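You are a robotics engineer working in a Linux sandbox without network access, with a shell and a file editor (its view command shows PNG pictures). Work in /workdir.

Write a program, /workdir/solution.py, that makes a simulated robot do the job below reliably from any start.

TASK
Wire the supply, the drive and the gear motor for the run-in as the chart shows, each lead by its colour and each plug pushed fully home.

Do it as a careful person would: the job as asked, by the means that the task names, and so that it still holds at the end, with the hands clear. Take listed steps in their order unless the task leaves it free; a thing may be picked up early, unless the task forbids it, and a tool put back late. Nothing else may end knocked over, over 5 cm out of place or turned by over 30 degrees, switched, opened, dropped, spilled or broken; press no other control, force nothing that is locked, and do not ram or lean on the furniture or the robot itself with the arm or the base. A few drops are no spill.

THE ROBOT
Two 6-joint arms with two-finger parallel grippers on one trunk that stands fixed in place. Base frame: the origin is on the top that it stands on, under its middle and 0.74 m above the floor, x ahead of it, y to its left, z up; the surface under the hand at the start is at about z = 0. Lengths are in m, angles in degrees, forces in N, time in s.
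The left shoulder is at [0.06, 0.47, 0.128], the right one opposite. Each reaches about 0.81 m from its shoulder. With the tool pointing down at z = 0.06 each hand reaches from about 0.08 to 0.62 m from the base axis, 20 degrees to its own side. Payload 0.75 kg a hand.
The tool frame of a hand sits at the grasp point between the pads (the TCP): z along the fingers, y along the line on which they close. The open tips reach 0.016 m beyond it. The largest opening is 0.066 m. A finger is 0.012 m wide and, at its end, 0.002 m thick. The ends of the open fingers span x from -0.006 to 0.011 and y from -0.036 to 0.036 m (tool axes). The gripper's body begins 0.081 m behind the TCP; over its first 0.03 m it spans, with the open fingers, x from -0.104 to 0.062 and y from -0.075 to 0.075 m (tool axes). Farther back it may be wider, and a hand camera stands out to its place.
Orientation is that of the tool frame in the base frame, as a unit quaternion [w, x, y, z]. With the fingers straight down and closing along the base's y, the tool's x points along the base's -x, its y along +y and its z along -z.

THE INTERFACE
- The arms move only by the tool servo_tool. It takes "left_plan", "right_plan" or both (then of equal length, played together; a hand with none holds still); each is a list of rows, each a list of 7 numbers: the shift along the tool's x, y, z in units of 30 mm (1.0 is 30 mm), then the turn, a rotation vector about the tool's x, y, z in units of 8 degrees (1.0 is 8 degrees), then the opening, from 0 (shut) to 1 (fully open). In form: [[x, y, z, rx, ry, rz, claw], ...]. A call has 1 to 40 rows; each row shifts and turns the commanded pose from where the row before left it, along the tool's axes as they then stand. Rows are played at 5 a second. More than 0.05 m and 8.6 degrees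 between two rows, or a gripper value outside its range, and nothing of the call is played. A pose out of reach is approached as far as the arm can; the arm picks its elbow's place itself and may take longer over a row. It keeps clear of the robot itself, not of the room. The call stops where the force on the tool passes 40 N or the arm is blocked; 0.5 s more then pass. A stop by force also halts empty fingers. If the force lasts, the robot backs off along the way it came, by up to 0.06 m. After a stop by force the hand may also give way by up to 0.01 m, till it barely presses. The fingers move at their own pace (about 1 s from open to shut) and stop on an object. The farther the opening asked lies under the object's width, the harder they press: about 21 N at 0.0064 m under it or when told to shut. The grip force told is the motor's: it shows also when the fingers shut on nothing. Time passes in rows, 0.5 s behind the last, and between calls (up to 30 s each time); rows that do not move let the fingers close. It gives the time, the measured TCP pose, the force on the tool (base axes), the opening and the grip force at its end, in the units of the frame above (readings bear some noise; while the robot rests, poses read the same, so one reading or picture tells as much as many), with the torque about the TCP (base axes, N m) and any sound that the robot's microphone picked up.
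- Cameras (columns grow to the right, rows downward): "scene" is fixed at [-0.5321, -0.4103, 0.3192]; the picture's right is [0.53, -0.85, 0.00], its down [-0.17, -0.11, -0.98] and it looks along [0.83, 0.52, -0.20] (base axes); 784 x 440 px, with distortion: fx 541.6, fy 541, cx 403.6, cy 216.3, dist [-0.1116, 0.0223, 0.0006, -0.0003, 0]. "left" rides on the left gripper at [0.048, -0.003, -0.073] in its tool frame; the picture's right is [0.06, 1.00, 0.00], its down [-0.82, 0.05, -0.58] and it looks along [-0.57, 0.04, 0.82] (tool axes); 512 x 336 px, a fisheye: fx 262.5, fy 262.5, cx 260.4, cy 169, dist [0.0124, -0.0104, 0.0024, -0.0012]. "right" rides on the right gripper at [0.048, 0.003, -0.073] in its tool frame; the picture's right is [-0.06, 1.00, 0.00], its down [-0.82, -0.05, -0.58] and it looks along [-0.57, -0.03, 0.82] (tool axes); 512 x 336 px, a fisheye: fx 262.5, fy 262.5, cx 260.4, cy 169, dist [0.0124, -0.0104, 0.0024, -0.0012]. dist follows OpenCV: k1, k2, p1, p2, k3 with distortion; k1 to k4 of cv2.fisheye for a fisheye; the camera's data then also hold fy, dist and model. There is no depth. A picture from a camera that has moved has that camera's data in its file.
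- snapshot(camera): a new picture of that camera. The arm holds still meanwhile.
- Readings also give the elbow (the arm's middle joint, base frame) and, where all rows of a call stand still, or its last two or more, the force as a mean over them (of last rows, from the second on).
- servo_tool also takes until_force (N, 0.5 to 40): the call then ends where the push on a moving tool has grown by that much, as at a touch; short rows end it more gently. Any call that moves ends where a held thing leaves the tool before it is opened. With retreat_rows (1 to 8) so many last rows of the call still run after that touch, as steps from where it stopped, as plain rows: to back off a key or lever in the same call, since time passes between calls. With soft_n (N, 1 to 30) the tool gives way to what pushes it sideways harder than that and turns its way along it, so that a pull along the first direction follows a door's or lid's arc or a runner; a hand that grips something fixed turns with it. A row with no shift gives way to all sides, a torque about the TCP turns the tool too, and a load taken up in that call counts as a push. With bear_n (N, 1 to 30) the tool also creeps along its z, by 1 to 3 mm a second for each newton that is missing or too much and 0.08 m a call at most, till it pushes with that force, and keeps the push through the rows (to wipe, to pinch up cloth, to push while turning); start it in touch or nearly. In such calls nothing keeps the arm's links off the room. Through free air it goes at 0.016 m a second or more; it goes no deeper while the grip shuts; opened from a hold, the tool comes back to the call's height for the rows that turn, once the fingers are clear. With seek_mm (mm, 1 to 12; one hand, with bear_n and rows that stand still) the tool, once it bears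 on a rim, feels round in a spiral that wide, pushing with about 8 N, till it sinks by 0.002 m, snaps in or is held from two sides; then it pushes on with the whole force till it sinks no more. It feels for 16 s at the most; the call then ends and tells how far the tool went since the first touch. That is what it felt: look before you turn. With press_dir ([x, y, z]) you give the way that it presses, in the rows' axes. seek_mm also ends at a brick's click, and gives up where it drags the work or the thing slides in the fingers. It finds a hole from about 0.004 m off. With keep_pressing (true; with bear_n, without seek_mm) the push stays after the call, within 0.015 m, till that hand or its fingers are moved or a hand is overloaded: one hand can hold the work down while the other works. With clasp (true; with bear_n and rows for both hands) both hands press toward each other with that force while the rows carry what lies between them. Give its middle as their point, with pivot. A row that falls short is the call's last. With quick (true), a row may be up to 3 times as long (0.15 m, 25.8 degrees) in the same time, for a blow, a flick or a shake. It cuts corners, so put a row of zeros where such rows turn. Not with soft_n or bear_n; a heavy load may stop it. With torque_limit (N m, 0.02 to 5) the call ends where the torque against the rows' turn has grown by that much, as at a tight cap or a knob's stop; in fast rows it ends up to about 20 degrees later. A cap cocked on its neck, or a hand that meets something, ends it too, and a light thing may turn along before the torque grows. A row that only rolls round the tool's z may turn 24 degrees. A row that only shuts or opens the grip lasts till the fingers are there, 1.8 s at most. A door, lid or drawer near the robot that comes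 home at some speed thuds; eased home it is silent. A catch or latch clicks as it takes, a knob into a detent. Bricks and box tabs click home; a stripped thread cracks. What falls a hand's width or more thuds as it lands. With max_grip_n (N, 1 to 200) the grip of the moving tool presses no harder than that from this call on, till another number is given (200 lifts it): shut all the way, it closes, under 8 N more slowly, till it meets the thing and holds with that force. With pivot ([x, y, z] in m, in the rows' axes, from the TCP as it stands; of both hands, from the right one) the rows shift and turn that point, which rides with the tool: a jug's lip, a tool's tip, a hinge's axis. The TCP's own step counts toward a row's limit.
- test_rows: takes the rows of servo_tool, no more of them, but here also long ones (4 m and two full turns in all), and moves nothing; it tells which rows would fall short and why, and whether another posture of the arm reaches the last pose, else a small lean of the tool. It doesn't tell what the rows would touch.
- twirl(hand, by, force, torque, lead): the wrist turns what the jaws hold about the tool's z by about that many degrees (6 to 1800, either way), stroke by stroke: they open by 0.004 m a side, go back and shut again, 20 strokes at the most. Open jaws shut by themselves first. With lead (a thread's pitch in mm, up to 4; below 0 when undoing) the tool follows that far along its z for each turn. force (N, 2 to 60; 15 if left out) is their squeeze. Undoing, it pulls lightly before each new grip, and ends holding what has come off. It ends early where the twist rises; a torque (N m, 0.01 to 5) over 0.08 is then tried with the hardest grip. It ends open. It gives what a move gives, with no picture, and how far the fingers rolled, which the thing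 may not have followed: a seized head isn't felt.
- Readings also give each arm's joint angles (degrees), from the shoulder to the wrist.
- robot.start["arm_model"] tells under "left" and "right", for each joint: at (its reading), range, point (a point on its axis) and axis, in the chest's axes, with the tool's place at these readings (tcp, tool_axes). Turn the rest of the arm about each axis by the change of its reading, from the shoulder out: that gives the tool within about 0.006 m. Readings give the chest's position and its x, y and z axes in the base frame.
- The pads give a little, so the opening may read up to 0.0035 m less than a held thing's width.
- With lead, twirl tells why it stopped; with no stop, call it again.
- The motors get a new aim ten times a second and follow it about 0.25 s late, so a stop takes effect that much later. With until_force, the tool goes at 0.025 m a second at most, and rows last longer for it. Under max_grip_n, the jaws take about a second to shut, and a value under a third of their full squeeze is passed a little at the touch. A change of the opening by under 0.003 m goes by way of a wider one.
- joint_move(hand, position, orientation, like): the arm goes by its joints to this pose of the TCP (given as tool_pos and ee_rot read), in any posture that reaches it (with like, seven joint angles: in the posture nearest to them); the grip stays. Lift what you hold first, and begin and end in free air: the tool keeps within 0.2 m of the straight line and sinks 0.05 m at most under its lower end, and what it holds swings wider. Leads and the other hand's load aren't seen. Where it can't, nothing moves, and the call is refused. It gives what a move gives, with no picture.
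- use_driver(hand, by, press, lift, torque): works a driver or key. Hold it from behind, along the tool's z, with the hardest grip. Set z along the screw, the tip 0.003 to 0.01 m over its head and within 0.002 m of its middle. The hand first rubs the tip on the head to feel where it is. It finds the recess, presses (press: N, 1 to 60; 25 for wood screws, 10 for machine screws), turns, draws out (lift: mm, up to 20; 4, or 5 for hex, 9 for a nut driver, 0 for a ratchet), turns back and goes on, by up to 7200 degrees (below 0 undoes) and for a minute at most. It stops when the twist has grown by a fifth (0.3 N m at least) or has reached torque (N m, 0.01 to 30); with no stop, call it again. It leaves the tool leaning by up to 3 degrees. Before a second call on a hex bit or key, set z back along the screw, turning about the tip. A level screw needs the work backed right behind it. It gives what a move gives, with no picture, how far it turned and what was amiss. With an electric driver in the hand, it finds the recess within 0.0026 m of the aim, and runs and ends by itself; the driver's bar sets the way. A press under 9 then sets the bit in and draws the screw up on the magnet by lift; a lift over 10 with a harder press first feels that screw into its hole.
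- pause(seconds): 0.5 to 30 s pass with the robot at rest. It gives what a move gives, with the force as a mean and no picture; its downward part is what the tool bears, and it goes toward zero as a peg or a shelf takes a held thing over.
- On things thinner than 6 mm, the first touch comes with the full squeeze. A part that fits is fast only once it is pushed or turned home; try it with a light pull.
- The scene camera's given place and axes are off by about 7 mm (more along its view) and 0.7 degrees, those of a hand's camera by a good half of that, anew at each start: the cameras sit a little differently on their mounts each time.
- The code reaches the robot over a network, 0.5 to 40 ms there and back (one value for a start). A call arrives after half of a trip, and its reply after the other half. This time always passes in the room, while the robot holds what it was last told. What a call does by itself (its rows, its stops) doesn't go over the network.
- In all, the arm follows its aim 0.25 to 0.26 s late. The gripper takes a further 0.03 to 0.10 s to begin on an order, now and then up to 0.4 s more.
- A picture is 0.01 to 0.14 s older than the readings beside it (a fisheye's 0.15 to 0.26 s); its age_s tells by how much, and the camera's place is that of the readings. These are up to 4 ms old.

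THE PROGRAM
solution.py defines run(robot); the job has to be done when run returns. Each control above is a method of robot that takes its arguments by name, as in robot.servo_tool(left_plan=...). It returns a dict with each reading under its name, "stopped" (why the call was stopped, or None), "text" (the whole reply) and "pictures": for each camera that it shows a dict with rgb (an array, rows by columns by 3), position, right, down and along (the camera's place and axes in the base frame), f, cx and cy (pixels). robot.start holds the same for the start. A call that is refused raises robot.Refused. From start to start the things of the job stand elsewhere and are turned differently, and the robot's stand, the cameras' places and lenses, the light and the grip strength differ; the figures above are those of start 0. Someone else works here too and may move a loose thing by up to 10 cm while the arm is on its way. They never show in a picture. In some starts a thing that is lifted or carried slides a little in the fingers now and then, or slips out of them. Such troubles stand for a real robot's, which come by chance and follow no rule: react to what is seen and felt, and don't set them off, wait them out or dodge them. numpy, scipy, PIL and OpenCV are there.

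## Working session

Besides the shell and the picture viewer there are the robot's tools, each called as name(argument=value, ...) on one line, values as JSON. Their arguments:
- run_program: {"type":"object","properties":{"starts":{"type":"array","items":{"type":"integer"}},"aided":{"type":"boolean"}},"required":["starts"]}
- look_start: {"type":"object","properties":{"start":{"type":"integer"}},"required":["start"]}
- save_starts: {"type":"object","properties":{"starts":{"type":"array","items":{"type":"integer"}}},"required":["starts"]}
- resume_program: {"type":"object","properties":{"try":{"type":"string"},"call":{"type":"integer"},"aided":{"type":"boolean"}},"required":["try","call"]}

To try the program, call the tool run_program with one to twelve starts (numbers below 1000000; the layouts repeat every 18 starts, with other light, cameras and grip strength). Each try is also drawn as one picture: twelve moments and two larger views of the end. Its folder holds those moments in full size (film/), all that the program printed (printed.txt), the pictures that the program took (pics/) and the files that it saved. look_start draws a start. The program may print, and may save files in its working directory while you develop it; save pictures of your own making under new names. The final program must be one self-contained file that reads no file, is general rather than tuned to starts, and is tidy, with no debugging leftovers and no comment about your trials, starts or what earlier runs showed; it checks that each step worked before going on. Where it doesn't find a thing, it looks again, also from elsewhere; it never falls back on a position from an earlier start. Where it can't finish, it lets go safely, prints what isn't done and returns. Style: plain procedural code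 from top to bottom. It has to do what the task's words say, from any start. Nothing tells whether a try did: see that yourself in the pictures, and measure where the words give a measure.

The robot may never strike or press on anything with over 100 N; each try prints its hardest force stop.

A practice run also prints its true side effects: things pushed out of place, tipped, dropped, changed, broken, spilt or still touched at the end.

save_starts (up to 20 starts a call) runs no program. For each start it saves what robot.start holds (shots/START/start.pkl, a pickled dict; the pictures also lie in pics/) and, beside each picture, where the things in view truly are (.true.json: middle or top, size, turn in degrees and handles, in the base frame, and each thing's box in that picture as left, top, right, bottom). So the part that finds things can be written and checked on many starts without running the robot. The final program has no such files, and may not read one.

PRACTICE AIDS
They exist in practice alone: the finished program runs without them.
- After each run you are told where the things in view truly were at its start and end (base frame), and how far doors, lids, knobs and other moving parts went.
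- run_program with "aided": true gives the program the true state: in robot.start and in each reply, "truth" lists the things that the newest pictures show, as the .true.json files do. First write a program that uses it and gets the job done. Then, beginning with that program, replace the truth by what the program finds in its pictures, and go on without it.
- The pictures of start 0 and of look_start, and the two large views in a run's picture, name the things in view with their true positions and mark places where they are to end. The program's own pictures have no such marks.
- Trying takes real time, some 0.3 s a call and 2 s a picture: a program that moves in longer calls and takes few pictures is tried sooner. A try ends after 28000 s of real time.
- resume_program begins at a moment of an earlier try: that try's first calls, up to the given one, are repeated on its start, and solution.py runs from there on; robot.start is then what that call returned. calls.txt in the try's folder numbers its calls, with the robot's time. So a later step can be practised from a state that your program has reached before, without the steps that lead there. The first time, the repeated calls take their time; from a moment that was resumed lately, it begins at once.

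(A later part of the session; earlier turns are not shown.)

```bash
cd /workdir; cat src/j_insert.py src/k_run.py
```

```text
# ---------------------------------------------------------------- plugging in

def sharp_camera(job, view):
    """The camera's pose, set right by the discs that the view shows."""
    discs = disc_edges(view, camera_of(job, view), 8)
    if not discs:
        return camera_of(job, view)

    def residual(x):
        misses = disc_misses(view, camera_of(job, dict(view, q=view["q"] + x)), discs)
        return (misses + job[view["hand"]]["errors"][17]) / EDGE_NOISE

    return camera_of(job, dict(view, q=view["q"] + least_squares(residual, np.zeros(6), np.zeros(6), np.full(6, 0.1))))


def aim_pose(colour, name, held, roll, gap):
    """The tool's pose that has the held plug square before a socket, the pin's tip this far from the face."""
    return compose((socket_place(name) - [gap + PIN_LENGTH[colour], 0, 0], rot_x(roll)), invert(held))


def entry_for(job, grip, held, margin):
    """The best roll, stand-off and lift with which the hand can bring the held plug home, or None.

    The wrist may not turn so far from where it took the plug that it winds up the cable.
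    """
    hand, colour, name, best = grip["hand"], grip["colour"], grip["socket"], (np.inf, None)
    for roll, (stand_off, lift) in itertools.product((0,) if colour == "green" else ENTRY_ROLLS, STAND_OFFS[int(grip["pitch"] < 0):]):
        cost = abs(roll) / 20 + (STAND_OFFS[0][0] - stand_off) / 0.006
        home = aim_pose(colour, name, held, roll, -PIN_LENGTH[colour])
        q = feasible(job, hand, home, 0.024, margin) if cost < best[0] else None
        if q is not None and abs(wound_heading(job, hand, q) - grip["wound"]) < grip.get("most turn", 165):
            before = aim_pose(colour, name, held, roll, stand_off)
            joints = [q] + [feasible(job, hand, moved(before, [0, 0, rise]), 0.024, margin) for rise in (0, lift)]
            if all(each is not None for each in joints) and np.ptp(joints, axis=0).max() < 40:
                best = min(best, (cost + softness(joints[1]), (roll, stand_off, lift)), key=lambda option: option[0])
    return best[1]


def beside_disc(view, camera, name):
    """The view without the socket's disc, against which a plug of the same colour has no outline."""
    rim = project(view, apply(invert(camera), disc_rim(name, radius=DISC_RADIUS + 0.0015)))
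    return dict(view, open=cv2.fillPoly(view["open"].copy(), [np.round(rim).astype(np.int32)], 0))


def see_held(job, grip, held, touching):
    """The plug's pose in the hand, if it is made out, and how far the tip's true place is off the arm's reading.

    The plug is taken to sit as before unless it fits clearly better tilted, or slid away.
    """
    hand, colour = grip["hand"], grip["colour"]
    view = look(job, hand)
    camera = sharp_camera(job, view)
    view = beside_disc(view, camera, grip["socket"])
    true_tool = compose(camera, invert(camera_in_tool(job[hand])))
    fits, rise, roll = [], 0.0012 if touching else 0.0004, 2.0 if colour == "green" else 0.1
    loose = [0.005, 0.0005, 0.002, 3 * roll, 12, 3], (14, 8, 4, 3, 3)
    for doubt, tilt, spread, reaches in ((0.0, 0, [0.002, 0.0004, rise, roll, 0.4, 1], (6, 3, 3)),
                                         (0.1, 0, [0.002, 0.0004, rise, roll, 5, 1], (7, 4, 3)),
                                         (0.2, 0, *loose), (0.25, 22, *loose), (0.25, -22, *loose)):
        plug, share = fit_plug(view, colour, camera, compose(true_tool, tilted(held, tilt)), spread, reaches, touching)
        fits.append((share - doubt, compose(invert(true_tool), plug)))
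        note("   held", round(share, 2), *show_held(fits[-1][1]))
        if share > 0.85:
            break
    share, held = max(fits, key=lambda fit: fit[0])
    tip = apply(held, [PIN_LENGTH[colour], 0, 0])
    note("   tip", ((apply(true_tool, tip) - socket_place(grip["socket"])) * 1000).round(1), "off", ((apply(tool(job, hand), tip) - apply(true_tool, tip)) * 1000).round(1))
    return (held if share > 0.25 and holds(job, grip) else None), apply(tool(job, hand), tip) - apply(true_tool, tip)


def line_up(job, hand, pose, tip):
    """Creep up to a pose until the tip is in line with its place there."""
    for back in (0.003, 0.001, 0.0, 0.0, 0.0):
        if not follow(job, hand, [job[hand]["q"] + nudge_for(job, hand, moved(pose, [-back, 0, 0]), tip)], learn=0.35):
            return
        miss = apply(tool(job, hand), tip) - apply(pose, tip)
        if back < 0.002 and np.linalg.norm(miss[1:]) < 0.0004:
            return


def sideways_give(job, hand):
    """How far the soft arm gives way along the faces for each metre that it gives way under a push toward them."""
    slope = job[hand]["footing"][1] @ jacobian(hand, job[hand]["q"])[:3]
    give = slope @ (slope[0] / JOINT_STIFFNESS)
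    return give[1] / give[0]


def push_home(job, hand, pose, tip):
    """Push the tip in, counted from its pose at the face, until it bears up; gives its depth and if it snapped home.

    What the force reads at the first step is the friction of the joints.
    """
    already, lean, snapped, forces = len(job["heard"]), np.zeros(3), False, []
    depth = command = (apply(tool(job, hand), tip) - apply(pose, tip))[0]
    while command < 0.05:
        command += 0.002 if snapped else 0.0035
        aside = (depth > 0.0025) * (command - depth) * sideways_give(job, hand)
        free = slide(job, hand, moved(pose, lean + [command, aside, 0]), learn=0.0)
        depth = (apply(tool(job, hand), tip) - apply(pose, tip))[0]
        note("   push", round(command * 1000), ((apply(tool(job, hand), tip) - apply(pose, tip)) * 1000).round(1), job[hand]["force"], (lean * 1000).round(1))
        forces.append(-job[hand]["footing"][1][0] @ job[hand]["force"])
        friction = np.clip(forces[0], 2, 11)
        most_push, most_lead = (13, 0.013) if snapped else (10, 0.011) if depth < 0.0035 else (17, 0.025)
        snapped = "snap" in job["heard"][already:]
        if not free or forces[-1] > most_push + friction or command - depth > most_lead + 0.0006 * friction:
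            break
        if depth > 0.0025 and not snapped:
            lean -= (apply(tool(job, hand), PAD) - apply(pose, PAD)) * [0, 0.7, 0.7]
    return depth, snapped


def carry(job, hand, held, goal):
    job[hand]["load"] = [np.r_[apply(held, [x, 0, 0]), radius] for x, radius in ((0.008, 0.005), (-0.007, 0.008), (-0.03, 0.008))]
    arrived = go(job, hand, goal, margin=0.008)
    job[hand]["load"] = []
    return arrived


def dragged(end, start, goal):
    """The pose in which a lead's free end comes to lie as the cable is led from one place to another."""
    for place in np.linspace(start, goal, 8):
        apart = (end - place) * [1, 1, 0]
        end = place + unit(apart) * min(np.linalg.norm(apart), np.sqrt(LEASH ** 2 - place[2] ** 2) - 0.06)
    return lying(end + unit(apart) * BODY_LENGTH / 2, np.degrees(np.arctan2(apart[1], apart[0])), LYING_HEIGHT)


def pull_through(job, grip, held, end):
    """Draw the lead out and up, so that its other end slides from under the rest and comes to lie before its socket.

    The cable leaves the held plug straight back.  Turned far while it hangs, it would roll the square plug over.
    """
    hand, colour = grip["hand"], grip["colour"]
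    name = next(name for name in job["chart"][colour] if name != grip["socket"])
    start, own = middle_of(grip["plug"]), SOCKETS[grip["socket"]][1]
    side, options = np.sign(own - SOCKETS[name][1]), []
    above = [other for other in wired(job) if beyond_arc(job, other, np.linspace(start, end, 20)).min() < -0.005]
    below = [other for other in wired(job) if other not in above]
    for x, out, z, heading in itertools.product((-0.07, -0.1, -0.13), np.arange(0, 0.17, 0.02), np.arange(0.09, 0.27, 0.025), (78, 60, 40, 0)):
        plug = lying(np.array([x, own + side * out]) + rot_z(side * heading)[:2, 0] * BODY_LENGTH / 2, side * heading, z)
        trailing = dragged(end, apply(grip["plug"], BEHIND), apply(plug, BEHIND))
        caught = any(beyond_arc(job, other, middle_of(trailing)) * beyond_arc(job, other, before_socket(name)) < 0 for other in above)
        propped = max(under_arcs(job, below, apply(trailing, [-back, 0, 0])) for back in (0.06, 0.09, 0.12))
        twist = abs(wrap(heading_of(trailing) + 180 - side * heading)) * z / (2.5 if colour == "green" else 15)
        options.append((waiting_cost(job, colour, name, trailing) + 5 * caught + 2.5 * propped + twist
                        + curl_cost(colour, [grip["socket"]], trailing) + z / 0.25 + out / 0.3 + abs(x + 0.1) / 0.2, plug, trailing))
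    for _, plug, trailing in sorted(options, key=lambda option: option[0]):
        goal = feasible(job, hand, compose(plug, invert(held)), 0.02, 0.02)
        if goal is not None and abs(wound_heading(job, hand, goal) - wound_heading(job, hand, job[hand]["q"])) < 180:
            note("pull", start[:2], "to", middle_of(plug), round(heading_of(plug)), "end", end[:2], "->", middle_of(trailing)[:2], round(heading_of(trailing)))
            job["expected"][colour] = middle_of(trailing)
            return carry(job, hand, held, goal)
    return True


def plug_in(job, grip, held):
    """Carry the held plug to its socket and push it home; True if it snapped in."""
    hand, colour, name = grip["hand"], grip["colour"], grip["socket"]
    entry = entry_for(job, grip, held, 0.002) or entry_for(job, grip, held, -0.003)
    if entry is None:
        return False
    roll, stand_off, lift = entry
    arrived = carry(job, hand, held, joints_for(job, hand, moved(aim_pose(colour, name, held, roll, stand_off), [0, 0, lift])))
    checkpoint(job, grip=grip, held=held)
    for offset in SEARCH if arrived else ():
        if not (holds(job, grip) and slide(job, hand, aim_pose(colour, name, held, roll, stand_off))):
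            break
        held, off = see_held(job, grip, held, False)
        if held is None or any(feasible(job, hand, aim_pose(colour, name, held, roll, gap), 0.024, -0.004) is None
                               for gap in (0.009, -PIN_LENGTH[colour])):
            note("   lost, or no room to push")
            break
        tip = apply(held, [PIN_LENGTH[colour], 0, 0])
        pose = moved(aim_pose(colour, name, held, roll, 0), off + np.r_[0, offset])
        slide(job, hand, moved(pose, [-0.009, 0, 0]))
        line_up(job, hand, moved(pose, [-0.002, 0, 0]), tip)
        depth, snapped = push_home(job, hand, pose, tip)
        if snapped:
            return True
        held = see_held(job, grip, held, depth < 0.003)[0] or held
    return False


def plug_gap(job, view, colour, name):
    """How far the plug's body stands off its socket in a view; None where the socket holds no plug."""
    camera = sharp_camera(job, view)
    home = socket_place(name), np.eye(3)
    plug, share = fit_plug(beside_disc(view, camera, name), colour, camera, home, [0.003, 0.0005, 0.0002, 3, 1, 2], (7, 4, 3))
    shown = lead_likeness(sample(view["image"], project(view, apply(compose(invert(camera), home), BODY_POINTS[2:]))), colour).mean()
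    note("   home?", name, round(share, 2), round(shown, 2), ((plug[0] - socket_place(name)) * 1000).round(1), turn_of(plug[1]).round(1))
    return -plug[0][0] if share > 0.35 else 0.0 if shown > 0.5 else None


def checking_grips(job, colour, name):
    """Ways for a hand to hover over a socket, ready to press its plug: the hand, the plug's pose in it and its roll."""
    plug, without = lying(np.zeros(2), 0, LYING_HEIGHT), dict(job, plugged=[other for other in job["plugged"] if other != name])
    hands = sorted(HANDS, key=lambda each: stretch(job, each, socket_place(name)) + 0.8 * (each != job["working"]))
    for hand, pitch in itertools.product(hands, (27, 18, 9, 5, 1)):
        grip = {"hand": hand, "colour": colour, "socket": name, "plug": plug, "spot": body_spot(plug), "cable": False,
                "swing": 0, "pitch": pitch, "roll": 0, "back": rear_hold(pitch), "wound": 0, "most turn": np.inf}
        held = held_pose(grip_pose(grip), grip)
        entry = entry_for(without, grip, held, 0.0)
        for back in () if entry is None else (0.05, 0.04, 0.06, 0.03):
            home = aim_pose(colour, name, held, entry[0], -PIN_LENGTH[colour])
            above = feasible(job, hand, backed_off(home, back), 0.034, 0.002)
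            if above is not None:
                yield hand, held, entry[0], above


def confirm(job, colour, name):
    """Look at a socket whose plug snapped in, and press the plug home if it stands off; False if it is seen not to be in."""
    pressed = looked = False
    for hand, held, roll, above in itertools.islice(checking_grips(job, colour, name), 3):
        work_with(job, hand)
        if not go(job, hand, above, 0.034, 0.008):
            continue
        gap, looked = plug_gap(job, look(job, hand), colour, name), True
        if gap is not None and gap < (0.003 if pressed else 0.0013):
            return True
        if gap is not None:
            at_face, pressed = aim_pose(colour, name, held, roll, 0), True
            pose = moved(at_face, [PIN_LENGTH[colour] - gap, 0, 0])
            if slide(job, hand, backed_off(pose, 0.006)) and slide(job, hand, pose):
                send(job, hand, [], 0.0, rest=5)
                push_home(job, hand, at_face, apply(held, [PIN_LENGTH[colour], 0, 0]))
            let_go(job, hand, 0.026)
    return not looked


STAND_OFFS = ((0.028, 0.03), (0.018, 0.025), (0.012, 0.01))
ENTRY_ROLLS = (0, 10, -10, 20, -20, 30, -30, 40, -40, 48, -48)
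JOINT_STIFFNESS = np.array([2.6, 4.0, 4.9, 1.2, 2.4, 0.2])
LEASH = 0.315
BEHIND = np.array([-0.115, 0.0, 0.0])
SEARCH = 0.0013 * np.array([(0, 0), (0, 0), (0, 1), (0, -1), (1, 0), (-1, 0)])


# ---------------------------------------------------------------- the job

def put_back(job, grip):
    """Lay a plug that did not go in back on the bench."""
    hand = grip["hand"]
    place, axes = tool(job, hand)
    slide(job, hand, (np.r_[min(place[0], -0.055), place[1:]], axes), learn=0.0)
    if job[hand]["opening"] < 0.001:
        let_go(job, hand, grip["opening"])
    else:
        draw_back(job, hand)
        lay_down(job, grip)


def work_on(job, grip):
    """Take one step with a lead: plug one end in, or lay it where it can be taken.  True if a plug went home."""
    note("GRIP", *show_grip(grip))
    colour, hand, name = grip["colour"], grip["hand"], grip["socket"]
    others = [(plug, 0.6) for plug in free_plugs(job, colour) if plug is not grip["plug"]]
    towing = towed_plug(job, colour, grip["plug"]) is not None
    end = middle_of(others[0][0]) if others else apply(grip["plug"], [-CABLE_LENGTH - 0.06, 0, 0])
    job["expected"][colour] = middle_of(grip["plug"])
    grip = take_hold(job, grip)
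    if grip is None:
        return False
    held = held_pose(tool(job, hand), grip, job[hand]["opening"])
    draw_back(job, hand)
    if not holds(job, grip):
        note("slipped")
        put_back(job, grip)
    elif name is None:
        lay_down(job, grip)
    elif (len(open_sockets(job, colour)) == 1 or pull_through(job, grip, held, end)) and plug_in(job, grip, held):
        let_go(job, hand, 0.026)
        job["plugged"].append(name)
        job["setbacks"][colour] = 0
        check_plug(job, colour, name)
    else:
        put_back(job, grip)
    forget(job, colour)
    if name not in job["plugged"] and not towing:
        job["lying"][colour], job["expected"][colour] = others, tool(job, hand)[0]
    return name in job["plugged"]


def check_plug(job, colour, name):
    if not confirm(job, colour, name):
        job["plugged"].remove(name)
        job["expected"].pop(colour, None)
        job["setbacks"][colour] += 1
        forget(job, colour)


def check_plugs(job):
    """Look at every plug that was put in; True if all are still home."""
    job["heard"], count = "", len(job["plugged"])
    for name in sorted(job["plugged"], key=lambda name: SOCKETS[name][1] * own_side(job, job["working"]), reverse=True):
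        check_plug(job, SOCKETS[name][0], name)
    return len(job["plugged"]) == count


def unfinished(job):
    return [colour for colour in COLOURS if open_sockets(job, colour) and job["setbacks"][colour] < MOST_SETBACKS and job["steps"] < MOST_STEPS]


def hindrances(job, colour):
    """For each other lead, how much this one's arc would hang in the way of the plug that is to be taken next."""
    return {other: max([under_arcs(job, [colour], middle_of(plug)) for plug in plugs_to_take(job, other)], default=0.0)
            for other in unfinished(job) if other != colour}


def reluctance(job, colour):
    """A begun lead comes first, then one that lies free, is in no other's way and need not climb over an arc later.

    Where the middle of the bench is out of reach the inner sockets come first; but before that the green lead is towed
    clear, as the others might drag it there.
    """
    plugs, begun = plugs_to_take(job, colour), len(open_sockets(job, colour)) == 1
    crowded = min([12 * crowding(job, colour, apply(plug, ROOM_POINTS)) for plug in plugs], default=2.0)
    behind = ramp(np.mean([middle_of(plug)[0] for plug in free_plugs(job, colour)] or [0.0]), -0.11, -0.16)
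    enclosed = sum(beyond_arc(job, colour, middle_of(plug)) < 0 for other in hindrances(job, colour) for plug in plugs_to_take(job, other))
    outward = abs(SOCKETS[next_socket(job, colour)][1])
    urgent = colour == "green" and bool(towing_plugs(job, colour))
    order = 120 * outward - 12 * urgent if inner_first(job, colour) and not begun else -5 * outward
    return (3 * sum(hindrances(job, colour).values()) + min(crowded, 2.0) + 0.4 * enclosed - 2 * behind + order
            + 0.7 * max(0, job["setbacks"][colour] - 1) - 5 * begun)


def wire_up(job):
    while unfinished(job):
        colour = min(unfinished(job), key=lambda each: reluctance(job, each))
        job["steps"] += 1
        checkpoint(job)
        note("== LEAD", colour, len(job["plugged"]), list(job["setbacks"].values()), {each: round(float(reluctance(job, each)), 1) for each in unfinished(job)})
        survey(job, colour)
        in_way = [other for other, amount in hindrances(job, colour).items() if amount > 0.7 and job["setbacks"][other] < 2]
        if in_way and len(open_sockets(job, colour)) == 2 and not towing_plugs(job, colour):
            colour = in_way[0]
            grip = shifting_grip(job, colour)
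        elif roll_flat(job, colour):
            job["setbacks"][colour] += 1
            continue
        else:
            grip = plugging_grip(job, colour) or shifting_grip(job, colour)
        if grip is None:
            note("no grip for", colour)
            forget(job, colour)
        if grip is None or not work_on(job, grip):
            job["setbacks"][colour] += 1
        if "pop" in job["heard"]:
            check_plugs(job)


def run(robot):
    job = new_job(robot)
    try:
        if get_ready(job):
            wire_up(job)
            while not check_plugs(job):
                wire_up(job)
            for hand in HANDS:
                park(job, hand)
    except robot.Refused as refusal:
        print(f"The robot refused a call: {refusal}")
        robot.servo_tool(**{hand + "_plan": [[0, 0, 0, 0, 0, 0, 0.5]] * 5 for hand in HANDS})
    for colour in COLOURS:
        for name in open_sockets(job, colour):
            print(f"Not done: the {colour} lead is not plugged into {name}.")


MOST_SETBACKS = 14
MOST_STEPS = 60
```

```bash
cd /workdir; cat src/e_plug.py src/h_find.py
```

```text
# ---------------------------------------------------------------- measuring a plug

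def plug_parts(colour):
    """Surface points of a plug's body and strain relief; x runs toward the pin from the front of the body."""
    angles = (np.arange(32) + 0.5) * 2 * np.pi / 32
    ring = np.c_[0 * angles, np.cos(angles), np.sin(angles)]
    half_width, half_height, corner, bevel = BOX_BODY if colour == "green" else ROUND_BODY
    core = np.sign(ring) * [0, half_width - corner, half_height - corner]
    stations = [(0, bevel), (0.3 * bevel, 0.3 * bevel), (bevel, 0), (BODY_LENGTH / 2, 0)]
    body = [core + ring * (corner - inset) - [x, 0, 0] for back, inset in stations for x in (back, BODY_LENGTH - back)]
    relief = [ring * 0.0045 - [BODY_LENGTH, 0, 0], ring * CABLE_RADIUS - [BODY_LENGTH + RELIEF_LENGTH, 0, 0]]
    return np.concatenate(body), np.concatenate(relief)


def plug_outline(view, colour, seen):
    """Points on the outline of a plug at this pose in the camera's frame, with their pixels and outward normals."""
    parts = plug_parts(colour)
    hulls = []
    for part in parts:
        corners = project(view, apply(seen, part)).astype(np.float32)
        order = cv2.convexHull(corners, returnPoints=False).ravel()
        hulls.append((part[np.r_[order, order[0]]], corners[np.r_[order, order[0]]]))
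    outline = []
    for (points, corners), (_, other) in zip(hulls, hulls[::-1]):
        run = np.r_[0, np.cumsum(np.linalg.norm(np.diff(corners, axis=0), axis=1))]
        marks = np.arange(0, run[-1], max(2.0, run[-1] / 80))
        points = np.stack([np.interp(marks, run, column) for column in points.T], axis=-1)
        pixels = project(view, apply(seen, points))
        free = np.array([cv2.pointPolygonTest(other, tuple(pixel.tolist()), True) < -2.5 for pixel in pixels])
        free &= points[:, 0] > 0.001 - BODY_LENGTH - RELIEF_LENGTH
        outline.append((points[free], pixels[free], outline_normals(pixels)[free]))
    return [np.concatenate(pair) for pair in zip(*outline)]


def dark_likeness(rgb):
    """Black plastic: dark, and not the blue of the bench in shadow."""
    r, g, b = np.moveaxis(np.asarray(rgb, np.float32), -1, 0)
    spread = (np.maximum(np.maximum(r, g), b) - np.minimum(np.minimum(r, g), b)) / (np.maximum(r, b) + 12)
    return ramp(g, 95, 70) * ramp(spread, 0.3, 0.18)


def lead_likeness(rgb, colour):
    return dark_likeness(rgb) if colour == "black" else likeness(rgb, colour)


def plug_edges(view, colour, seen, reach):
    def is_edge(inner, outer):
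        if colour == "black":
            return lead_likeness(inner, colour) * ramp(outer.max(axis=-1) - inner.max(axis=-1), 8, 20)
        return lead_likeness(inner, colour) * (1 - lead_likeness(outer, colour))

    points, pixels, normals = plug_outline(view, colour, seen)
    pixels, rating = find_edges(view, pixels, normals, reach, is_edge)
    visible = sample(view["open"], pixels) > 2
    good = visible & (rating > 0.4)
    return points[good], pixels[good], normals[good], max(visible.sum(), len(good) // 2, 1)


def shifted(pose, x):
    """A plug's pose, shifted along and turned about its own axes at the middle of its body."""
    middle = np.array([-BODY_LENGTH / 2, 0.0, 0.0])
    return compose(pose, (x[:3] + middle - turn(x[3:6]) @ middle, turn(x[3:6])))


def tilted(pose, angle):
    return shifted(pose, np.array([0, 0, 0, 0, angle, 0]))


def fit_plug(view, colour, camera, pose, spread, reaches=(7, 4, 3), touching=False):
    """Fit a plug's outline, starting at a pose known within the spread; also gives the share of the outline found.

    The outline may seem a little swollen, most at the sides.  A touching plug has the tip of its pin on the face.
    """
    def misses(x):
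        sideways = abs(points[:, 1]) / LYING_HEIGHT
        swell = x[6] + sideways ** 2 * (x[7] + x[8] * (1 + 2 * points[:, 0] / BODY_LENGTH))
        return edge_misses(view, compose(to_camera, shifted(pose, x)), points, pixels, normals) + swell

    def residual(x):
        gap = apply(shifted(pose, x), [PIN_LENGTH[colour], 0, 0])[0] - 0.0004
        return np.r_[misses(x) / (EDGE_NOISE * np.sqrt(max(len(points) / 25, 1))), touching * gap / 0.0004]

    x, to_camera, share = np.zeros(9), invert(camera), 0.0
    for reach in reaches:
        points, pixels, normals, count = plug_edges(view, colour, compose(to_camera, shifted(pose, x)), reach)
        if len(points) < 10:
            return pose, 0.0
        x = least_squares(residual, x, np.zeros(9), np.r_[spread, 0.25, 0.5, 0.4], rounds=3)
        share = np.sum(abs(misses(x)) < 1.2) / count
    return shifted(pose, x), share


BODY_LENGTH = 0.0297
ROUND_BODY = (0.0079, 0.0079, 0.0079, 0.0012)
BOX_BODY = (0.0078, 0.0073, 0.0015, 0.0015)
BOX_SHELL = (0.0055, 0.0035)
RELIEF_LENGTH = 0.011
PIN_LENGTH = {"red": 0.0132, "black": 0.0132, "orange": 0.0088, "green": 0.0122}
LYING_HEIGHT = 0.0075
CABLE_RADIUS = 0.0023


# ---------------------------------------------------------------- finding the leads

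def on_map(layer, points):
    return sample(layer, (points[..., 1::-1] - MAP_GRID[0, 0, 1::-1]) / MAP_CELL)


def in_sight(job, view, camera, points):
    """Which points near the bench the view shows from above, with nothing in the way."""
    seen = apply(invert(camera), points)
    pixels, sight = project(view, seen), camera[0] - points
    shown = inside(view, pixels, 2) & (unit(seen)[..., 2] > 0.3) & (unit(sight)[..., 2] > 0.5)
    shown[shown] = sample(view["open"], pixels[shown]) > 2
    for rise in (0.0, 0.018, 0.036, 0.046, 0.07, 0.095, 0.14):
        between = points[shown] + sight[shown] * np.minimum(rise / sight[shown][:, 2:], 1)
        shown[shown] = np.minimum(device_distance(job, between), robot_distance(apply(bench_pose(job["bench"]), between))) > 0.002
    return shown


def overhead(view, camera, shown, height):
    """The view as from straight above at this height: how much each shown cell of the map has each lead's colour."""
    colours = np.zeros(MAP_GRID.shape)
    colours[shown] = sample(view["image"], project(view, apply(invert(camera), MAP_GRID[shown] + [0, 0, height])))
    layers = {colour: lead_likeness(colours, colour) * shown for colour in COLOURS}
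    value = colours.max(axis=-1)
    dark_line = ramp(value / (ndimage.grey_closing(value, 6) + 1), 0.8, 0.64) * ndimage.minimum_filter(shown, 5)
    coloured = ndimage.maximum_filter(np.max([layers[colour] for colour in COLOURS if colour != "black"], axis=0), 4)
    layers["black"] = np.maximum(layers["black"], dark_line) * (1 - ramp(coloured, 0.1, 0.5))
    return layers


def lying(place, heading, height):
    return np.r_[place[:2], height], rot_z(heading)


def heading_of(pose):
    return np.degrees(np.arctan2(pose[1][1, 0], pose[1][0, 0]))


def middle_of(plug):
    return apply(plug, [-BODY_LENGTH / 2, 0, 0])


def roll_of(pose):
    return np.degrees(np.arctan2(pose[1][2, 1], pose[1][2, 2]))


def on_edge(plug, roll):
    """A plug at the same place on the bench, rolled by this angle."""
    height = LYING_HEIGHT * abs(rot_x(roll)[1, 1:]).sum()
    return np.r_[plug[0][:2], height], rot_z(heading_of(plug)) @ rot_x(roll)


def on_its_side(plug):
    return abs(roll_of(plug)) > 30


def shows_roll(view, camera, plug):
    """Whether a view is from near and above a plug, so that it tells a broad face from a narrow one."""
    sight = apply(invert(on_edge(plug, 0)), camera[0])
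    return (np.linalg.norm(sight) < 0.19 and abs(sight[1]) < 0.45 * sight[2]
            and inside(view, project(view, apply(invert(camera), plug[0])), 25))


def shell_match(view, camera, plug):
    """How well the bare metal ahead of the green plug agrees with an oblong shell at this pose."""
    corners = list(itertools.product((0, PIN_LENGTH["green"]), *[(half, -half) for half in BOX_SHELL]))
    pixels = np.round(8 * project(view, apply(compose(invert(camera), plug), corners))).astype(np.int32)
    mask = cv2.fillPoly(np.zeros(view["open"].shape, np.uint8), [cv2.convexHull(pixels)], 1, shift=3)
    warmth = view["image"][..., 0] / (view["image"][..., 2] + 1)
    bare = 1 - ndimage.maximum_filter(np.maximum(likeness(view["image"], "green"), ramp(warmth, 1.2, 1.4)), 3)
    around = warmth[(cv2.dilate(mask, np.ones((25, 25))) > 0) & (bare > 0.9)]
    return np.sum((ramp(warmth - np.median(around), 0.04, 0.14) - 0.5) * bare * mask) if len(around) else 0.0


def fit_lying(view, camera, colour, plug):
    """The pose of a plug on the bench and how well it fits.  The square green one may lie on an edge or on its side."""
    flat, share = fit_plug(view, colour, camera, on_edge(plug, 0), [0.005, 0.005, 0.0003, 0.1, 0.5, 8], (8, 4, 3))
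    fits = [(on_edge(flat, 0), share)]
    if colour != "green" or np.linalg.norm(camera[0] - plug[0]) > 0.19:
        return fits[0]
    for roll in (0, -25, 25, 45):
        start = moved(on_edge(flat, roll), (camera[0] - flat[0]) * [1, 1, 0] * 0.00006 * abs(roll) / camera[0][2])
        pose, share = fit_plug(view, colour, camera, start, [0.004, 0.004, 0.001, 10, 5, 8], (8, 5, 3, 3))
        roll = wrap(4 * roll_of(pose)) / 4
        fits.append((on_edge(pose, roll * (abs(roll) > 12)), share - 0.05))
    pose, share = max(fits, key=lambda fit: fit[1])
    other = rolled(pose, -np.copysign(90, roll_of(pose)))
    if shows_roll(view, camera, pose) and shell_match(view, camera, other) > max(40, 0.92 * shell_match(view, camera, pose)):
        return other, share
    return pose, share


def plugs_in(view, camera, colour, layer):
    """The plugs of a colour in a view, as thick patches with a cable leaving them, each with how well it fits."""
    mask = cv2.morphologyEx((layer > 0.5).astype(np.uint8), cv2.MORPH_CLOSE, np.ones((3, 3)))
    thickness = ndimage.gaussian_filter(cv2.distanceTransform(mask, cv2.DIST_L2, 5), 1.0) * MAP_CELL
    thickness[ndimage.maximum_filter(thickness, 21) > 0.016] = 0
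    headings, plugs = np.arange(0, 360, 5), []
    ways = np.array([rot_z(heading)[:, 0] for heading in headings])
    for _ in range(5):
        peak, thick = MAP_GRID.reshape(-1, 3)[thickness.argmax()], thickness.max()
        if thick < 0.0052:
            break
        middle = MAP_GRID[(np.linalg.norm(MAP_GRID - peak, axis=-1) < 0.022) & (thickness > 0.65 * thick)].mean(axis=0)
        thickness[np.minimum(*np.linalg.norm([MAP_GRID - middle, MAP_GRID - peak], axis=-1)) < 0.02] = 0
        tails = on_map(layer, middle - ways[:, None] * np.linspace(0.02, 0.034, 8)[:, None]).mean(axis=1)
        tails = ndimage.gaussian_filter1d(tails, 1.0, mode="wrap")
        best = np.flatnonzero((tails == ndimage.maximum_filter1d(tails, 9, mode="wrap")) & (tails > max(0.25, 0.6 * tails.max())))
        fits = [fit_lying(view, camera, colour, lying(middle + ways[k] * BODY_LENGTH / 2, headings[k], LYING_HEIGHT))
                for k in best[:3]]
        plugs += [(plug, share * ramp(on_map(layer, apply(plug, TAIL_POINTS)).mean(), 0.2, 0.6)) for plug, share in fits]
    return distinct([(plug, share) for plug, share in plugs if share > 0.5])


def distinct(plugs):
    """Of the plugs that share a place, the one that fits best; the best come first."""
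    kept = []
    for plug, share in sorted(plugs, key=lambda fit: -fit[1]):
        if all(np.linalg.norm(middle_of(plug) - middle_of(other)) > 0.035 for other, _ in kept):
            kept.append((plug, share))
    return kept


def notice(job, view):
    """Bring the map of the cables and the list of the lying plugs up to date with a view.

    A wired lead hangs in the air, at no certain height, so it is drawn wide.
    """
    camera = camera_of(job, view)
    shown = in_sight(job, view, camera, MAP_GRID + [0, 0, ARC_HEIGHT])
    layers = overhead(view, camera, shown, ARC_HEIGHT)
    for colour in wired(job):
        arc = layers[colour] * (abs(beyond_arc(job, colour, MAP_GRID)) < 0.06)
        job["map"][colour][shown] = ndimage.maximum_filter(ramp(arc, 0.4, 0.8), 7)[shown]
    shown = in_sight(job, view, camera, MAP_GRID + [0, 0, LYING_HEIGHT])
    cables, layers = (overhead(view, camera, shown, height) for height in (CABLE_RADIUS, LYING_HEIGHT))
    for colour in (colour for colour in COLOURS if open_sockets(job, colour)):
        job["map"][colour][shown] = cables[colour][shown]
        still = [(plug, share * (1 - 0.3 * on_map(1.0 * shown, apply(plug, BODY_POINTS)).min())) for plug, share in job["lying"][colour]
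                 if on_map(shown * (1 - layers[colour]), apply(plug, BODY_POINTS)).mean() < 0.5]
        found = [(plug if shows_roll(view, camera, plug) else as_before(job, colour, plug), share)
                 for plug, share in plugs_in(view, camera, colour, layers[colour])]
        job["lying"][colour] = distinct(found + still)


def as_before(job, colour, plug):
    """A plug with the roll that it had when last seen at this place."""
    known = [other for other, _ in job["lying"][colour] if np.linalg.norm((middle_of(other) - middle_of(plug))[:2]) < 0.008]
    return on_edge(plug, roll_of(known[0])) if known else plug


def open_sockets(job, colour):
    return [name for name in job["chart"][colour] if name not in job["plugged"]]


def filled_sockets(job, colour):
    return [name for name in job["chart"][colour] if name in job["plugged"]]


def forget(job, colour):
    job["map"][colour], job["lying"][colour] = np.zeros(MAP_GRID.shape[:2]), []


def cable_spots(job, colour):
    """Poses on straight, bare stretches of a cable, each with how clear it lies."""
    layers = job["map"]
    crowd = np.max([layers[each] for each in COLOURS], axis=0)
    offsets = np.stack(np.meshgrid(*[np.arange(-7, 8) * MAP_CELL] * 2, indexing="ij"), axis=-1)
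    scores = []
    for heading in range(0, 180, 10):
        along, across = np.moveaxis(abs(offsets @ rot_z(heading)[:2, :2]), -1, 0)
        line = ramp(along, 0.012, 0.01) * ramp(across, 0.002, 0.0)
        flanks = ramp(along, 0.009, 0.007) * ramp(abs(across - 0.009), 0.003, 0.002)
        scores.append(cv2.filter2D(layers[colour], -1, line / line.sum()) - 1.5 * cv2.filter2D(crowd, -1, flanks / flanks.sum()))
    score, headings, spots = np.max(scores, axis=0), 10 * np.argmax(scores, axis=0), []
    for plug in free_plugs(job, colour):
        score[np.linalg.norm(MAP_GRID - middle_of(plug), axis=-1) < 0.034] = 0
    while score.max() > 0.35:
        cell = np.unravel_index(np.argmax(score), score.shape)
        spots.append((lying(MAP_GRID[cell], headings[cell], CABLE_RADIUS), score[cell]))
        score[max(cell[0] - 4, 0):cell[0] + 5, max(cell[1] - 4, 0):cell[1] + 5] = 0
    return spots


def free_plugs(job, colour):
    return [plug for plug, _ in job["lying"][colour][:len(open_sockets(job, colour))]]


def socket_for(job, colour, plug):
    """The left end of a lead goes to its left socket, so that the cable makes no loop."""
    names = sorted(open_sockets(job, colour), key=lambda name: SOCKETS[name][1])
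    others = [middle_of(other) for other in free_plugs(job, colour) if other is not plug]
    outward = middle_of(plug) - others[0] if others else plug[1][:, 0]
    return names[-1 if outward[1] > 0 else 0]


def inner_first(job, colour):
    """Whether a plug that waited before this lead's inner socket would lie out of reach."""
    return remoteness(job, socket_place(min(job["chart"][colour], key=lambda name: abs(SOCKETS[name][1]))) - [0.11, 0, 0]) > 2


def next_socket(job, colour):
    return sorted(open_sockets(job, colour), key=lambda name: abs(SOCKETS[name][1]))[0 if inner_first(job, colour) else -1]


def next_plugs(job, colour):
    """The plugs of a lead that may go in now: that for the next socket, or both if it keeps failing."""
    return [plug for plug in free_plugs(job, colour)
            if socket_for(job, colour, plug) == next_socket(job, colour) or job["setbacks"][colour] >= PATIENCE]


def survey(job, colour):
    """Look down on the bench from one place after another, the likeliest first, until a lead's free plugs are found."""
    near = expected_place(job, colour)
    places = [(rank + abs(middle - near[0]) / 0.06 + abs(own_side(job, hand) * y - near[1]) / 0.1 + 0.5 * (hand != job["working"]),
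               hand, x, y, z, heading, pitch) for hand in HANDS for rank, middle, x, y, z, heading, pitch in SURVEY_POSES]
    for tried, (_, hand, x, y, z, heading, pitch) in enumerate(sorted(places)[:5 + 3 * job["setbacks"][colour]]):
        if len(free_plugs(job, colour)) == len(open_sockets(job, colour)) or (tried > 1 and next_plugs(job, colour)):
            return
        work_with(job, hand)
        side = own_side(job, hand)
        goal = nearest_posture(job, hand, (x, side * y, z), side * heading, pitch, FULL_OPENING, 0.02)
        if goal is not None and go(job, hand, goal, FULL_OPENING):
            notice(job, look(job, hand))
            note("survey", hand, x, y, pitch, [(middle_of(plug)[:2].round(3).tolist(), round(heading_of(plug)), round(roll_of(plug)), round(float(share), 2)) for plug, share in job["lying"][colour]])


def expected_place(job, colour):
    return job["expected"].get(colour, before_socket(next_socket(job, colour)))


def hidden_plug(job, colour):
    """Where a plug that was not made out most likely lies: where its lead is thickest, near the place expected."""
    score = ndimage.gaussian_filter(job["map"][colour], 2.5) - np.linalg.norm(MAP_GRID - expected_place(job, colour), axis=-1)
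    known = [middle_of(plug) for plug in free_plugs(job, colour)]
    for place in known + [socket_place(name) * [1, 1, 0] for name in job["plugged"]]:
        score[np.linalg.norm(MAP_GRID - place, axis=-1) < 0.05] = -np.inf
    place = MAP_GRID.reshape(-1, 3)[score.argmax()]
    way = min((place - spot[0] for spot, _ in cable_spots(job, colour)), key=lambda way: abs(np.linalg.norm(way) - 0.05), default=place)
    return lying(place + unit(way) * BODY_LENGTH / 2, np.degrees(np.arctan2(way[1], way[0])), LYING_HEIGHT)


def crowding(job, colour, points):
    """How much of these places the other leads cover."""
    return np.max([on_map(job["map"][other], points) for other in COLOURS if other != colour], axis=0).mean()


def before_socket(name):
    return socket_place(name) - [0.06, 0, 0]


def beyond_arc(job, colour, place):
    """How far a place lies outside the half ellipse in which a lead hangs once both its plugs are in; inside, below 0."""
    ends, place = [SOCKETS[name][1] for name in job["chart"][colour]], np.asarray(place)
    radius, half = CABLE_LENGTH / np.pi, abs(ends[0] - ends[1]) / 2
    out = np.minimum(place[..., 0] + BODY_LENGTH + RELIEF_LENGTH, 0) / np.sqrt(2 * radius ** 2 - half ** 2)
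    return (np.hypot(out, (place[..., 1] - np.mean(ends)) / half) - 1) * radius


def curl_cost(colour, names, plug):
    """A cost for slack between the sockets and the square plug: a slack cable curls, and turns that plug on its side."""
    back = [-BODY_LENGTH - RELIEF_LENGTH, 0, 0]
    slack = [CABLE_LENGTH - np.linalg.norm(apply(plug, back) - socket_place(name) - back) for name in names]
    return max(max(slack, default=0.0) - 0.045, 0.0) / 0.012 if colour == "green" else 0.0


def wired(job):
    return [colour for colour in COLOURS if not open_sockets(job, colour)]


def under_arcs(job, colours, place):
    """How much (0 to 1) the arc of one of these leads hangs in the way of fingers at a place."""
    return max([ramp(abs(beyond_arc(job, colour, place)), 0.04, 0.018) for colour in colours], default=0.0)


def across_arcs(job, place, goal):
    """Whether the arc of a wired lead hangs between two places."""
    return any(beyond_arc(job, colour, place) * beyond_arc(job, colour, goal) < 0 for colour in wired(job))


CABLE_LENGTH = 0.31
PATIENCE = 5
ARC_HEIGHT = 0.03
MAP_CELL = 0.002
MAP_GRID = np.stack(np.meshgrid(np.arange(-0.34, 0.008, MAP_CELL), np.arange(-0.5, 0.5, MAP_CELL), 0.0, indexing="ij"), axis=-1)[:, :, 0]
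TAIL_POINTS = np.linspace([-0.033, 0, 0], [-0.044, 0, 0], 5)
BODY_POINTS = np.linspace([-0.005, -0.004, 0], [-0.025, 0.004, 0], 5)
SURVEY_POSES = ((0, -0.09, -0.11, 0.21, 0.19, 0, 0), (0, -0.09, -0.11, 0.06, 0.19, 0, 0), (0, -0.18, -0.14, 0.25, 0.2, 0, -20),
                (0, -0.18, -0.13, 0.1, 0.2, 0, -20), (1.5, -0.1, -0.05, 0.2, 0.16, 0, -20), (1.5, -0.1, -0.05, 0.06, 0.16, 0, -20),
                (1.5, -0.06, -0.08, 0.33, 0.17, 0, 0), (3, -0.12, -0.12, 0.1, 0.14, -50, 0), (3, -0.12, -0.12, 0.2, 0.14, 40, 0),
                (3, -0.26, -0.2, 0.2, 0.2, 0, -25))
```

```bash
cd /workdir; sed -n '/^\[100\] GRIP/,/^\[118\] ==/p' runs/038_start18/notes.txt | cut -c1-150; sed -n '/^\[200\] GRIP/,/^\[218\] ==/p' runs/038_start18/notes.txt | cut -c1-420; sed -n 205,216p runs/038_start18/calls.txt | cut -c1-200; sed -n '/^\[226\] GRIP/,/^\[329\] ==/p' runs/038_start18/notes.txt | cut -c1-110
```

```text
[100] GRIP right green ENCODER body [-0.108  0.006] 81 s/p/r 0 19 0 open 0.024 cost 3.6
[104] close fit 0.92 [-0.4  0.5  0. ] 1.2
[107] shut 0.0 0.0126 [ 0.   0.2 -0.7]
checkpoint 109
[111]    held 0.44 [ 10.3   0.3 -14.6] [ 2.7 18.4 14.3]
[111]    held 0.45 [ 13.3   0.7 -11.8] [ 4.   5.4 10.5]
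[111]    held 0.59 [6.5 0.5 6.5] [  5.9 -35.2  -9.9]
[111]    held 0.65 [9.7 0.8 5.7] [ 2.4  0.4 -1.6]
[111]    held 0.73 [11.2  0.4  3.8] [  3.7 -17.2  -9.1]
[111]    tip [-36.3   0.8  25.5] off [-0.1 -0.  -0. ]
[111]    lost, or no room to push
[113] lay down at [-0.0803 -0.0005  0.0191] [60. 19.  0.] 
checkpoint 118
[118] == LEAD orange 1 [0, 0, 0, 3] {'red': -1.1, 'black': -1.0, 'orange': -2.7, 'green': -2.0}
[200] GRIP left red 24 V body [-0.102  0.2  ] 84 s/p/r 0 19 0 open 0.031 cost 0.0
[204] close fit 0.96 [-0.4  1.1  0. ] 0.5
[207] shut 0.0 0.0152 [-0.6 -0.3  2.9]
[208] pull [-0.1018  0.2   ] to [-0.07   0.399  0.14 ] 78 end [-0.1205 -0.0252] -> [-0.1111  0.0798] -95
   !! call 209 stopped in row 6 (left hand): the force on the tool passed its limit at 57 N (the readings are from after the stop); the commanded pose is now the measured one []
   !! call 210 stopped in row 4 (left hand): the force on the tool passed its limit at 53 N (the readings are from after the stop); the commanded pose is now the measured one []
[212] lay down at [-0.1003  0.2695  0.0191] [60. 19.  0.] 
   !! call 213 stopped in row 4 (left hand): the held thing left the tool; the commanded pose is now the measured one [('heard', 'thud')]
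checkpoint 218
[218] == LEAD black 3 [2, 0, 2, 0] {'red': 0.8, 'black': -3.1, 'orange': 1.6}
205 403.1 s servo_tool
206 404.2 s servo_tool
207 406.3 s servo_tool
208 409.0 s servo_tool
209 412.4 s servo_tool
210 413.8 s servo_tool
211 414.9 s servo_tool
212 417.0 s servo_tool
213 419.0 s servo_tool
214 420.5 s servo_tool
215 423.2 s servo_tool
216 424.4 s servo_tool
[226] GRIP left black - body [-0.155  0.067] -69 s/p/r 0 19 0 open 0.024 cost 0.8
[230] close fit 0.86 [ 1.  -1.1  0. ] 1.1
[233] shut 0.0 0.0144 [ 1.4 -1.9  9.3]
checkpoint 235
[237]    held 0.85 [  4.3   0.7 -21.8] [ 0.9 19.   0.3]
[237]    held 0.89 [  4.9   0.7 -20. ] [0.5 7.3 0.1]
[237]    tip [-29.7   1.6   2.4] off [ 0.1  0.4 -0.3]
[242]    push 1 [ 0.6  0.7 -1.1] [-0.8  3.4  0.9] [0. 0. 0.]
[243]    push 4 [ 0.8 -0.5 -0.7] [-3.8  4.8 -2.8] [0. 0. 0.]
[244]    push 8 [ 0.7 -1.5 -0.8] [-5.2  3.2  2.8] [0. 0. 0.]
[245]    push 11 [ 0.8 -1.8 -0.9] [-8.4  7.5  2. ] [0. 0. 0.]
[246]    push 15 [ 0.8 -2.7 -1.4] [-11.4   8.8   1.3] [0. 0. 0.]
[247]    held 0.83 [  3.    0.7 -21.5] [ 1.  18.8  0.3]
[247]    held 0.81 [  3.2   0.7 -21.1] [ 0.7 12.5  0.2]
[247]    held 0.81 [  3.9   0.6 -19.6] [0.3 6.4 0.2]
[247]    held 0.84 [  4.4   0.6 -18. ] [0.3 3.7 0.1]
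[247]    held 0.82 [  3.4   0.7 -20.8] [ 0.6 10.6  0.3]
[247]    tip [-0.2 -2.2 -1.8] off [-0.2  0.   0.1]
[249]    held 0.88 [  3.7   0.7 -20.3] [ 1.  18.1  0.3]
[249]    tip [-25.4  -0.1   5.2] off [-0.4  0.1  0.1]
[256]    push 2 [-0.1 -0.3 -0.2] [-3.1  8.9 -0.9] [0. 0. 0.]
[257]    push 5 [ 0.3 -1.  -0.7] [-5.4  7.8  0.1] [0. 0. 0.]
[258]    push 9 [ 0.1 -1.7 -1. ] [-6.1  7.9 -1. ] [0. 0. 0.]
[259]    push 12 [ 0.3 -3.1 -1.3] [-9.3  5.3  2.8] [0. 0. 0.]
[260]    push 16 [ 0.2 -3.  -1.4] [-11.6  10.3   0.3] [0. 0. 0.]
[261]    held 0.81 [  2.7   0.7 -20.9] [ 0.9 17.9  0.3]
[261]    held 0.84 [  3.3   0.7 -20. ] [ 0.7 11.8  0.2]
[261]    held 0.84 [  4.3   0.6 -17.8] [0.3 3.2 0.2]
[261]    held 0.86 [  4.1   0.6 -18.9] [0.4 7.4 0.1]
[261]    tip [-0.6 -3.  -2.4] off [-0.3  0.1  0.3]
[263]    held 0.88 [  3.6   0.7 -20. ] [ 1.  17.4  0.3]
[263]    tip [-26.3  -0.3   4.2] off [-0.3  0.1  0. ]
[267]    push 0 [-0.4  0.4  0.2] [-2.5  8.1  0.5] [0. 0. 0.]
[268]    push 3 [-0.3 -0.1 -0.3] [-4.2  6.4 -0.2] [0. 0. 0.]
[269]    push 7 [-0.2 -1.1 -1.1] [-5.7  5.9  1.1] [0. 0. 0.]
[270]    push 10 [-0.2 -1.3 -1.5] [-9.1  6.6  1.3] [0. 0. 0.]
[271]    push 14 [-0.2 -2.2 -1.8] [-9.5  7.9 -0.1] [0. 0. 0.]
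[272]    held 0.87 [  3.    0.7 -20.3] [ 0.9 17.2  0.3]
[272]    tip [-0.6 -2.3 -1. ] off [-0.2  0.2  0.2]
[274]    held 0.85 [  3.3   0.6 -19.3] [ 0.9 16.7  0.3]
[274]    tip [-28.7  -1.3   3.2] off [-0.3  0.1  0. ]
[281]    push 1 [-0.4  0.4 -0.4] [-3.2  4.2 -0.8] [0. 0. 0.]
[282]    push 5 [ 0.5  0.2 -1.2] [-5.6  6.6 -1.6] [0. 0. 0.]
[283]    push 8 [ 2.6  0.5 -1.9] [-3.9  4.1 -0.9] [0. 0. 0.]
[284]    push 12 [ 3.8  0.2 -1.4] [-5.1 -1.8 -6.3] [ 0.  -0.3  1.1]
[285]    push 15 [ 6.3  0.2 -0.5] [-4.5  2.4 -5.9] [ 0.  -0.5  2. ]
[286]    push 19 [ 6.9  0.1 -0.4] [-8.1  0.4 -1.1] [ 0.  -0.7  2. ]
[287]    push 22 [ 7.4  0.3 -0.4] [-10.9  10.   -0.5] [ 0.  -0.9  2. ]
[288]    push 26 [ 8.1  0.  -0.2] [-12.9  11.3   1. ] [ 0.  -1.3  2. ]
[289]    push 29 [ 8.5 -0.1 -0.4] [-13.4   7.3   4.5] [ 0.  -1.5  1.8]
[290]    push 33 [ 8.6 -0.3 -0.6] [-16.8  10.7   4.6] [ 0.  -1.6  1.6]
[291]    push 36 [ 9.1 -0.5 -0.7] [-19.7  14.2   3.6] [ 0.  -1.6  1.6]
[292]    held 0.94 [  2.8   0.8 -18.9] [ 1.8 16.5  0.6]
[292]    tip [ 8.4  0.1 -1.7] off [-0.2 -0.  -0. ]
[294]    held 0.81 [  2.6   0.4 -19. ] [-0.1 16.6  0. ]
[294]    held 0.82 [  2.6   0.4 -19.1] [-0.1 17.5 -0. ]
[294]    held 0.85 [  2.7   0.3 -19.2] [-0.2 16.7 -0. ]
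[294]    tip [-28.4  -2.4   2. ] off [ 0.1 -0.   0.2]
[299]    push 2 [-0.7 -0.2  0.3] [-2.4  8.1 -0.5] [0. 0. 0.]
[300]    push 5 [ 1.7 -1.1  0.6] [-3.3  2.9  2.5] [0. 0. 0.]
[301]    push 9 [ 3.9 -1.2  0.7] [-5.   6.7  0.1] [0. 0. 0.]
[302]    push 12 [ 5.3 -0.9 -1. ] [ -3.3 -10.1   1.4] [ 0.   0.7 -0.6]
[303]    push 16 [ 5.3 -0.9 -0.9] [-4.5 -9.5 -3.2] [0.  1.2 0. ]
[304]    push 19 [ 6.1 -1.  -0. ] [-5.8 -5.1 -5. ] [0.  1.6 0.5]
[305]    push 23 [ 6.5 -0.9 -0.8] [-8.6 -3.4  1.1] [0.  2.  0.3]
[306]    push 26 [ 7.4 -0.9 -0.2] [-11.8   5.4  -1.7] [0.  2.1 0.6]
[307]    push 30 [ 8.1 -0.8 -0.6] [-14.7   5.8  -0.9] [0.  2.3 0.4]
   !! call 308 None [('heard', 'snap')]
[308]    push 33 [10.8 -1.1 -0.5] [-16.8   4.7  -1.3] [0.  2.5 0.5]
[309]    push 35 [10.9 -1.1 -0.5] [-17.7   4.3  -1.9] [0.  2.5 0.5]
[314]    home? - 0.98 1.0 [-1.5  0.1  0.2] [ 0.  -0.6 -0.9]
[318]    push 15 [11.6 -0.2  0.5] [-2.4 -6.8  4.3] [0. 0. 0.]
[319]    push 19 [11.6 -0.3  0.3] [-6.5  9.3  4. ] [ 0.   0.1 -0.3]
[320]    push 22 [11.9 -0.2 -1. ] [-7.9 -3.2 12.3] [ 0.   0.2 -0.6]
[321]    push 26 [11.9 -0.3 -1.1] [-10.9  10.4   5.9] [ 0.   0.1 -0. ]
[322]    push 29 [12.  -0.2 -1.1] [-14.6   5.3   9.8] [0.  0.1 0.5]
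[323]    push 33 [12.1 -0.2 -1.3] [-16.    9.9   8.5] [ 0. -0.  1.]
[324]    push 36 [12.3 -0.3 -1.6] [-20.5   7.7   8.4] [ 0.  -0.2  1.5]
[329]    home? - 0.98 1.0 [-1.1  0.1  0.2] [ 0.4 -0.7 -0.4]
checkpoint 328
[329] == LEAD orange 4 [2, 0, 2, 0] {'red': 1.2, 'orange': -0.5}
```

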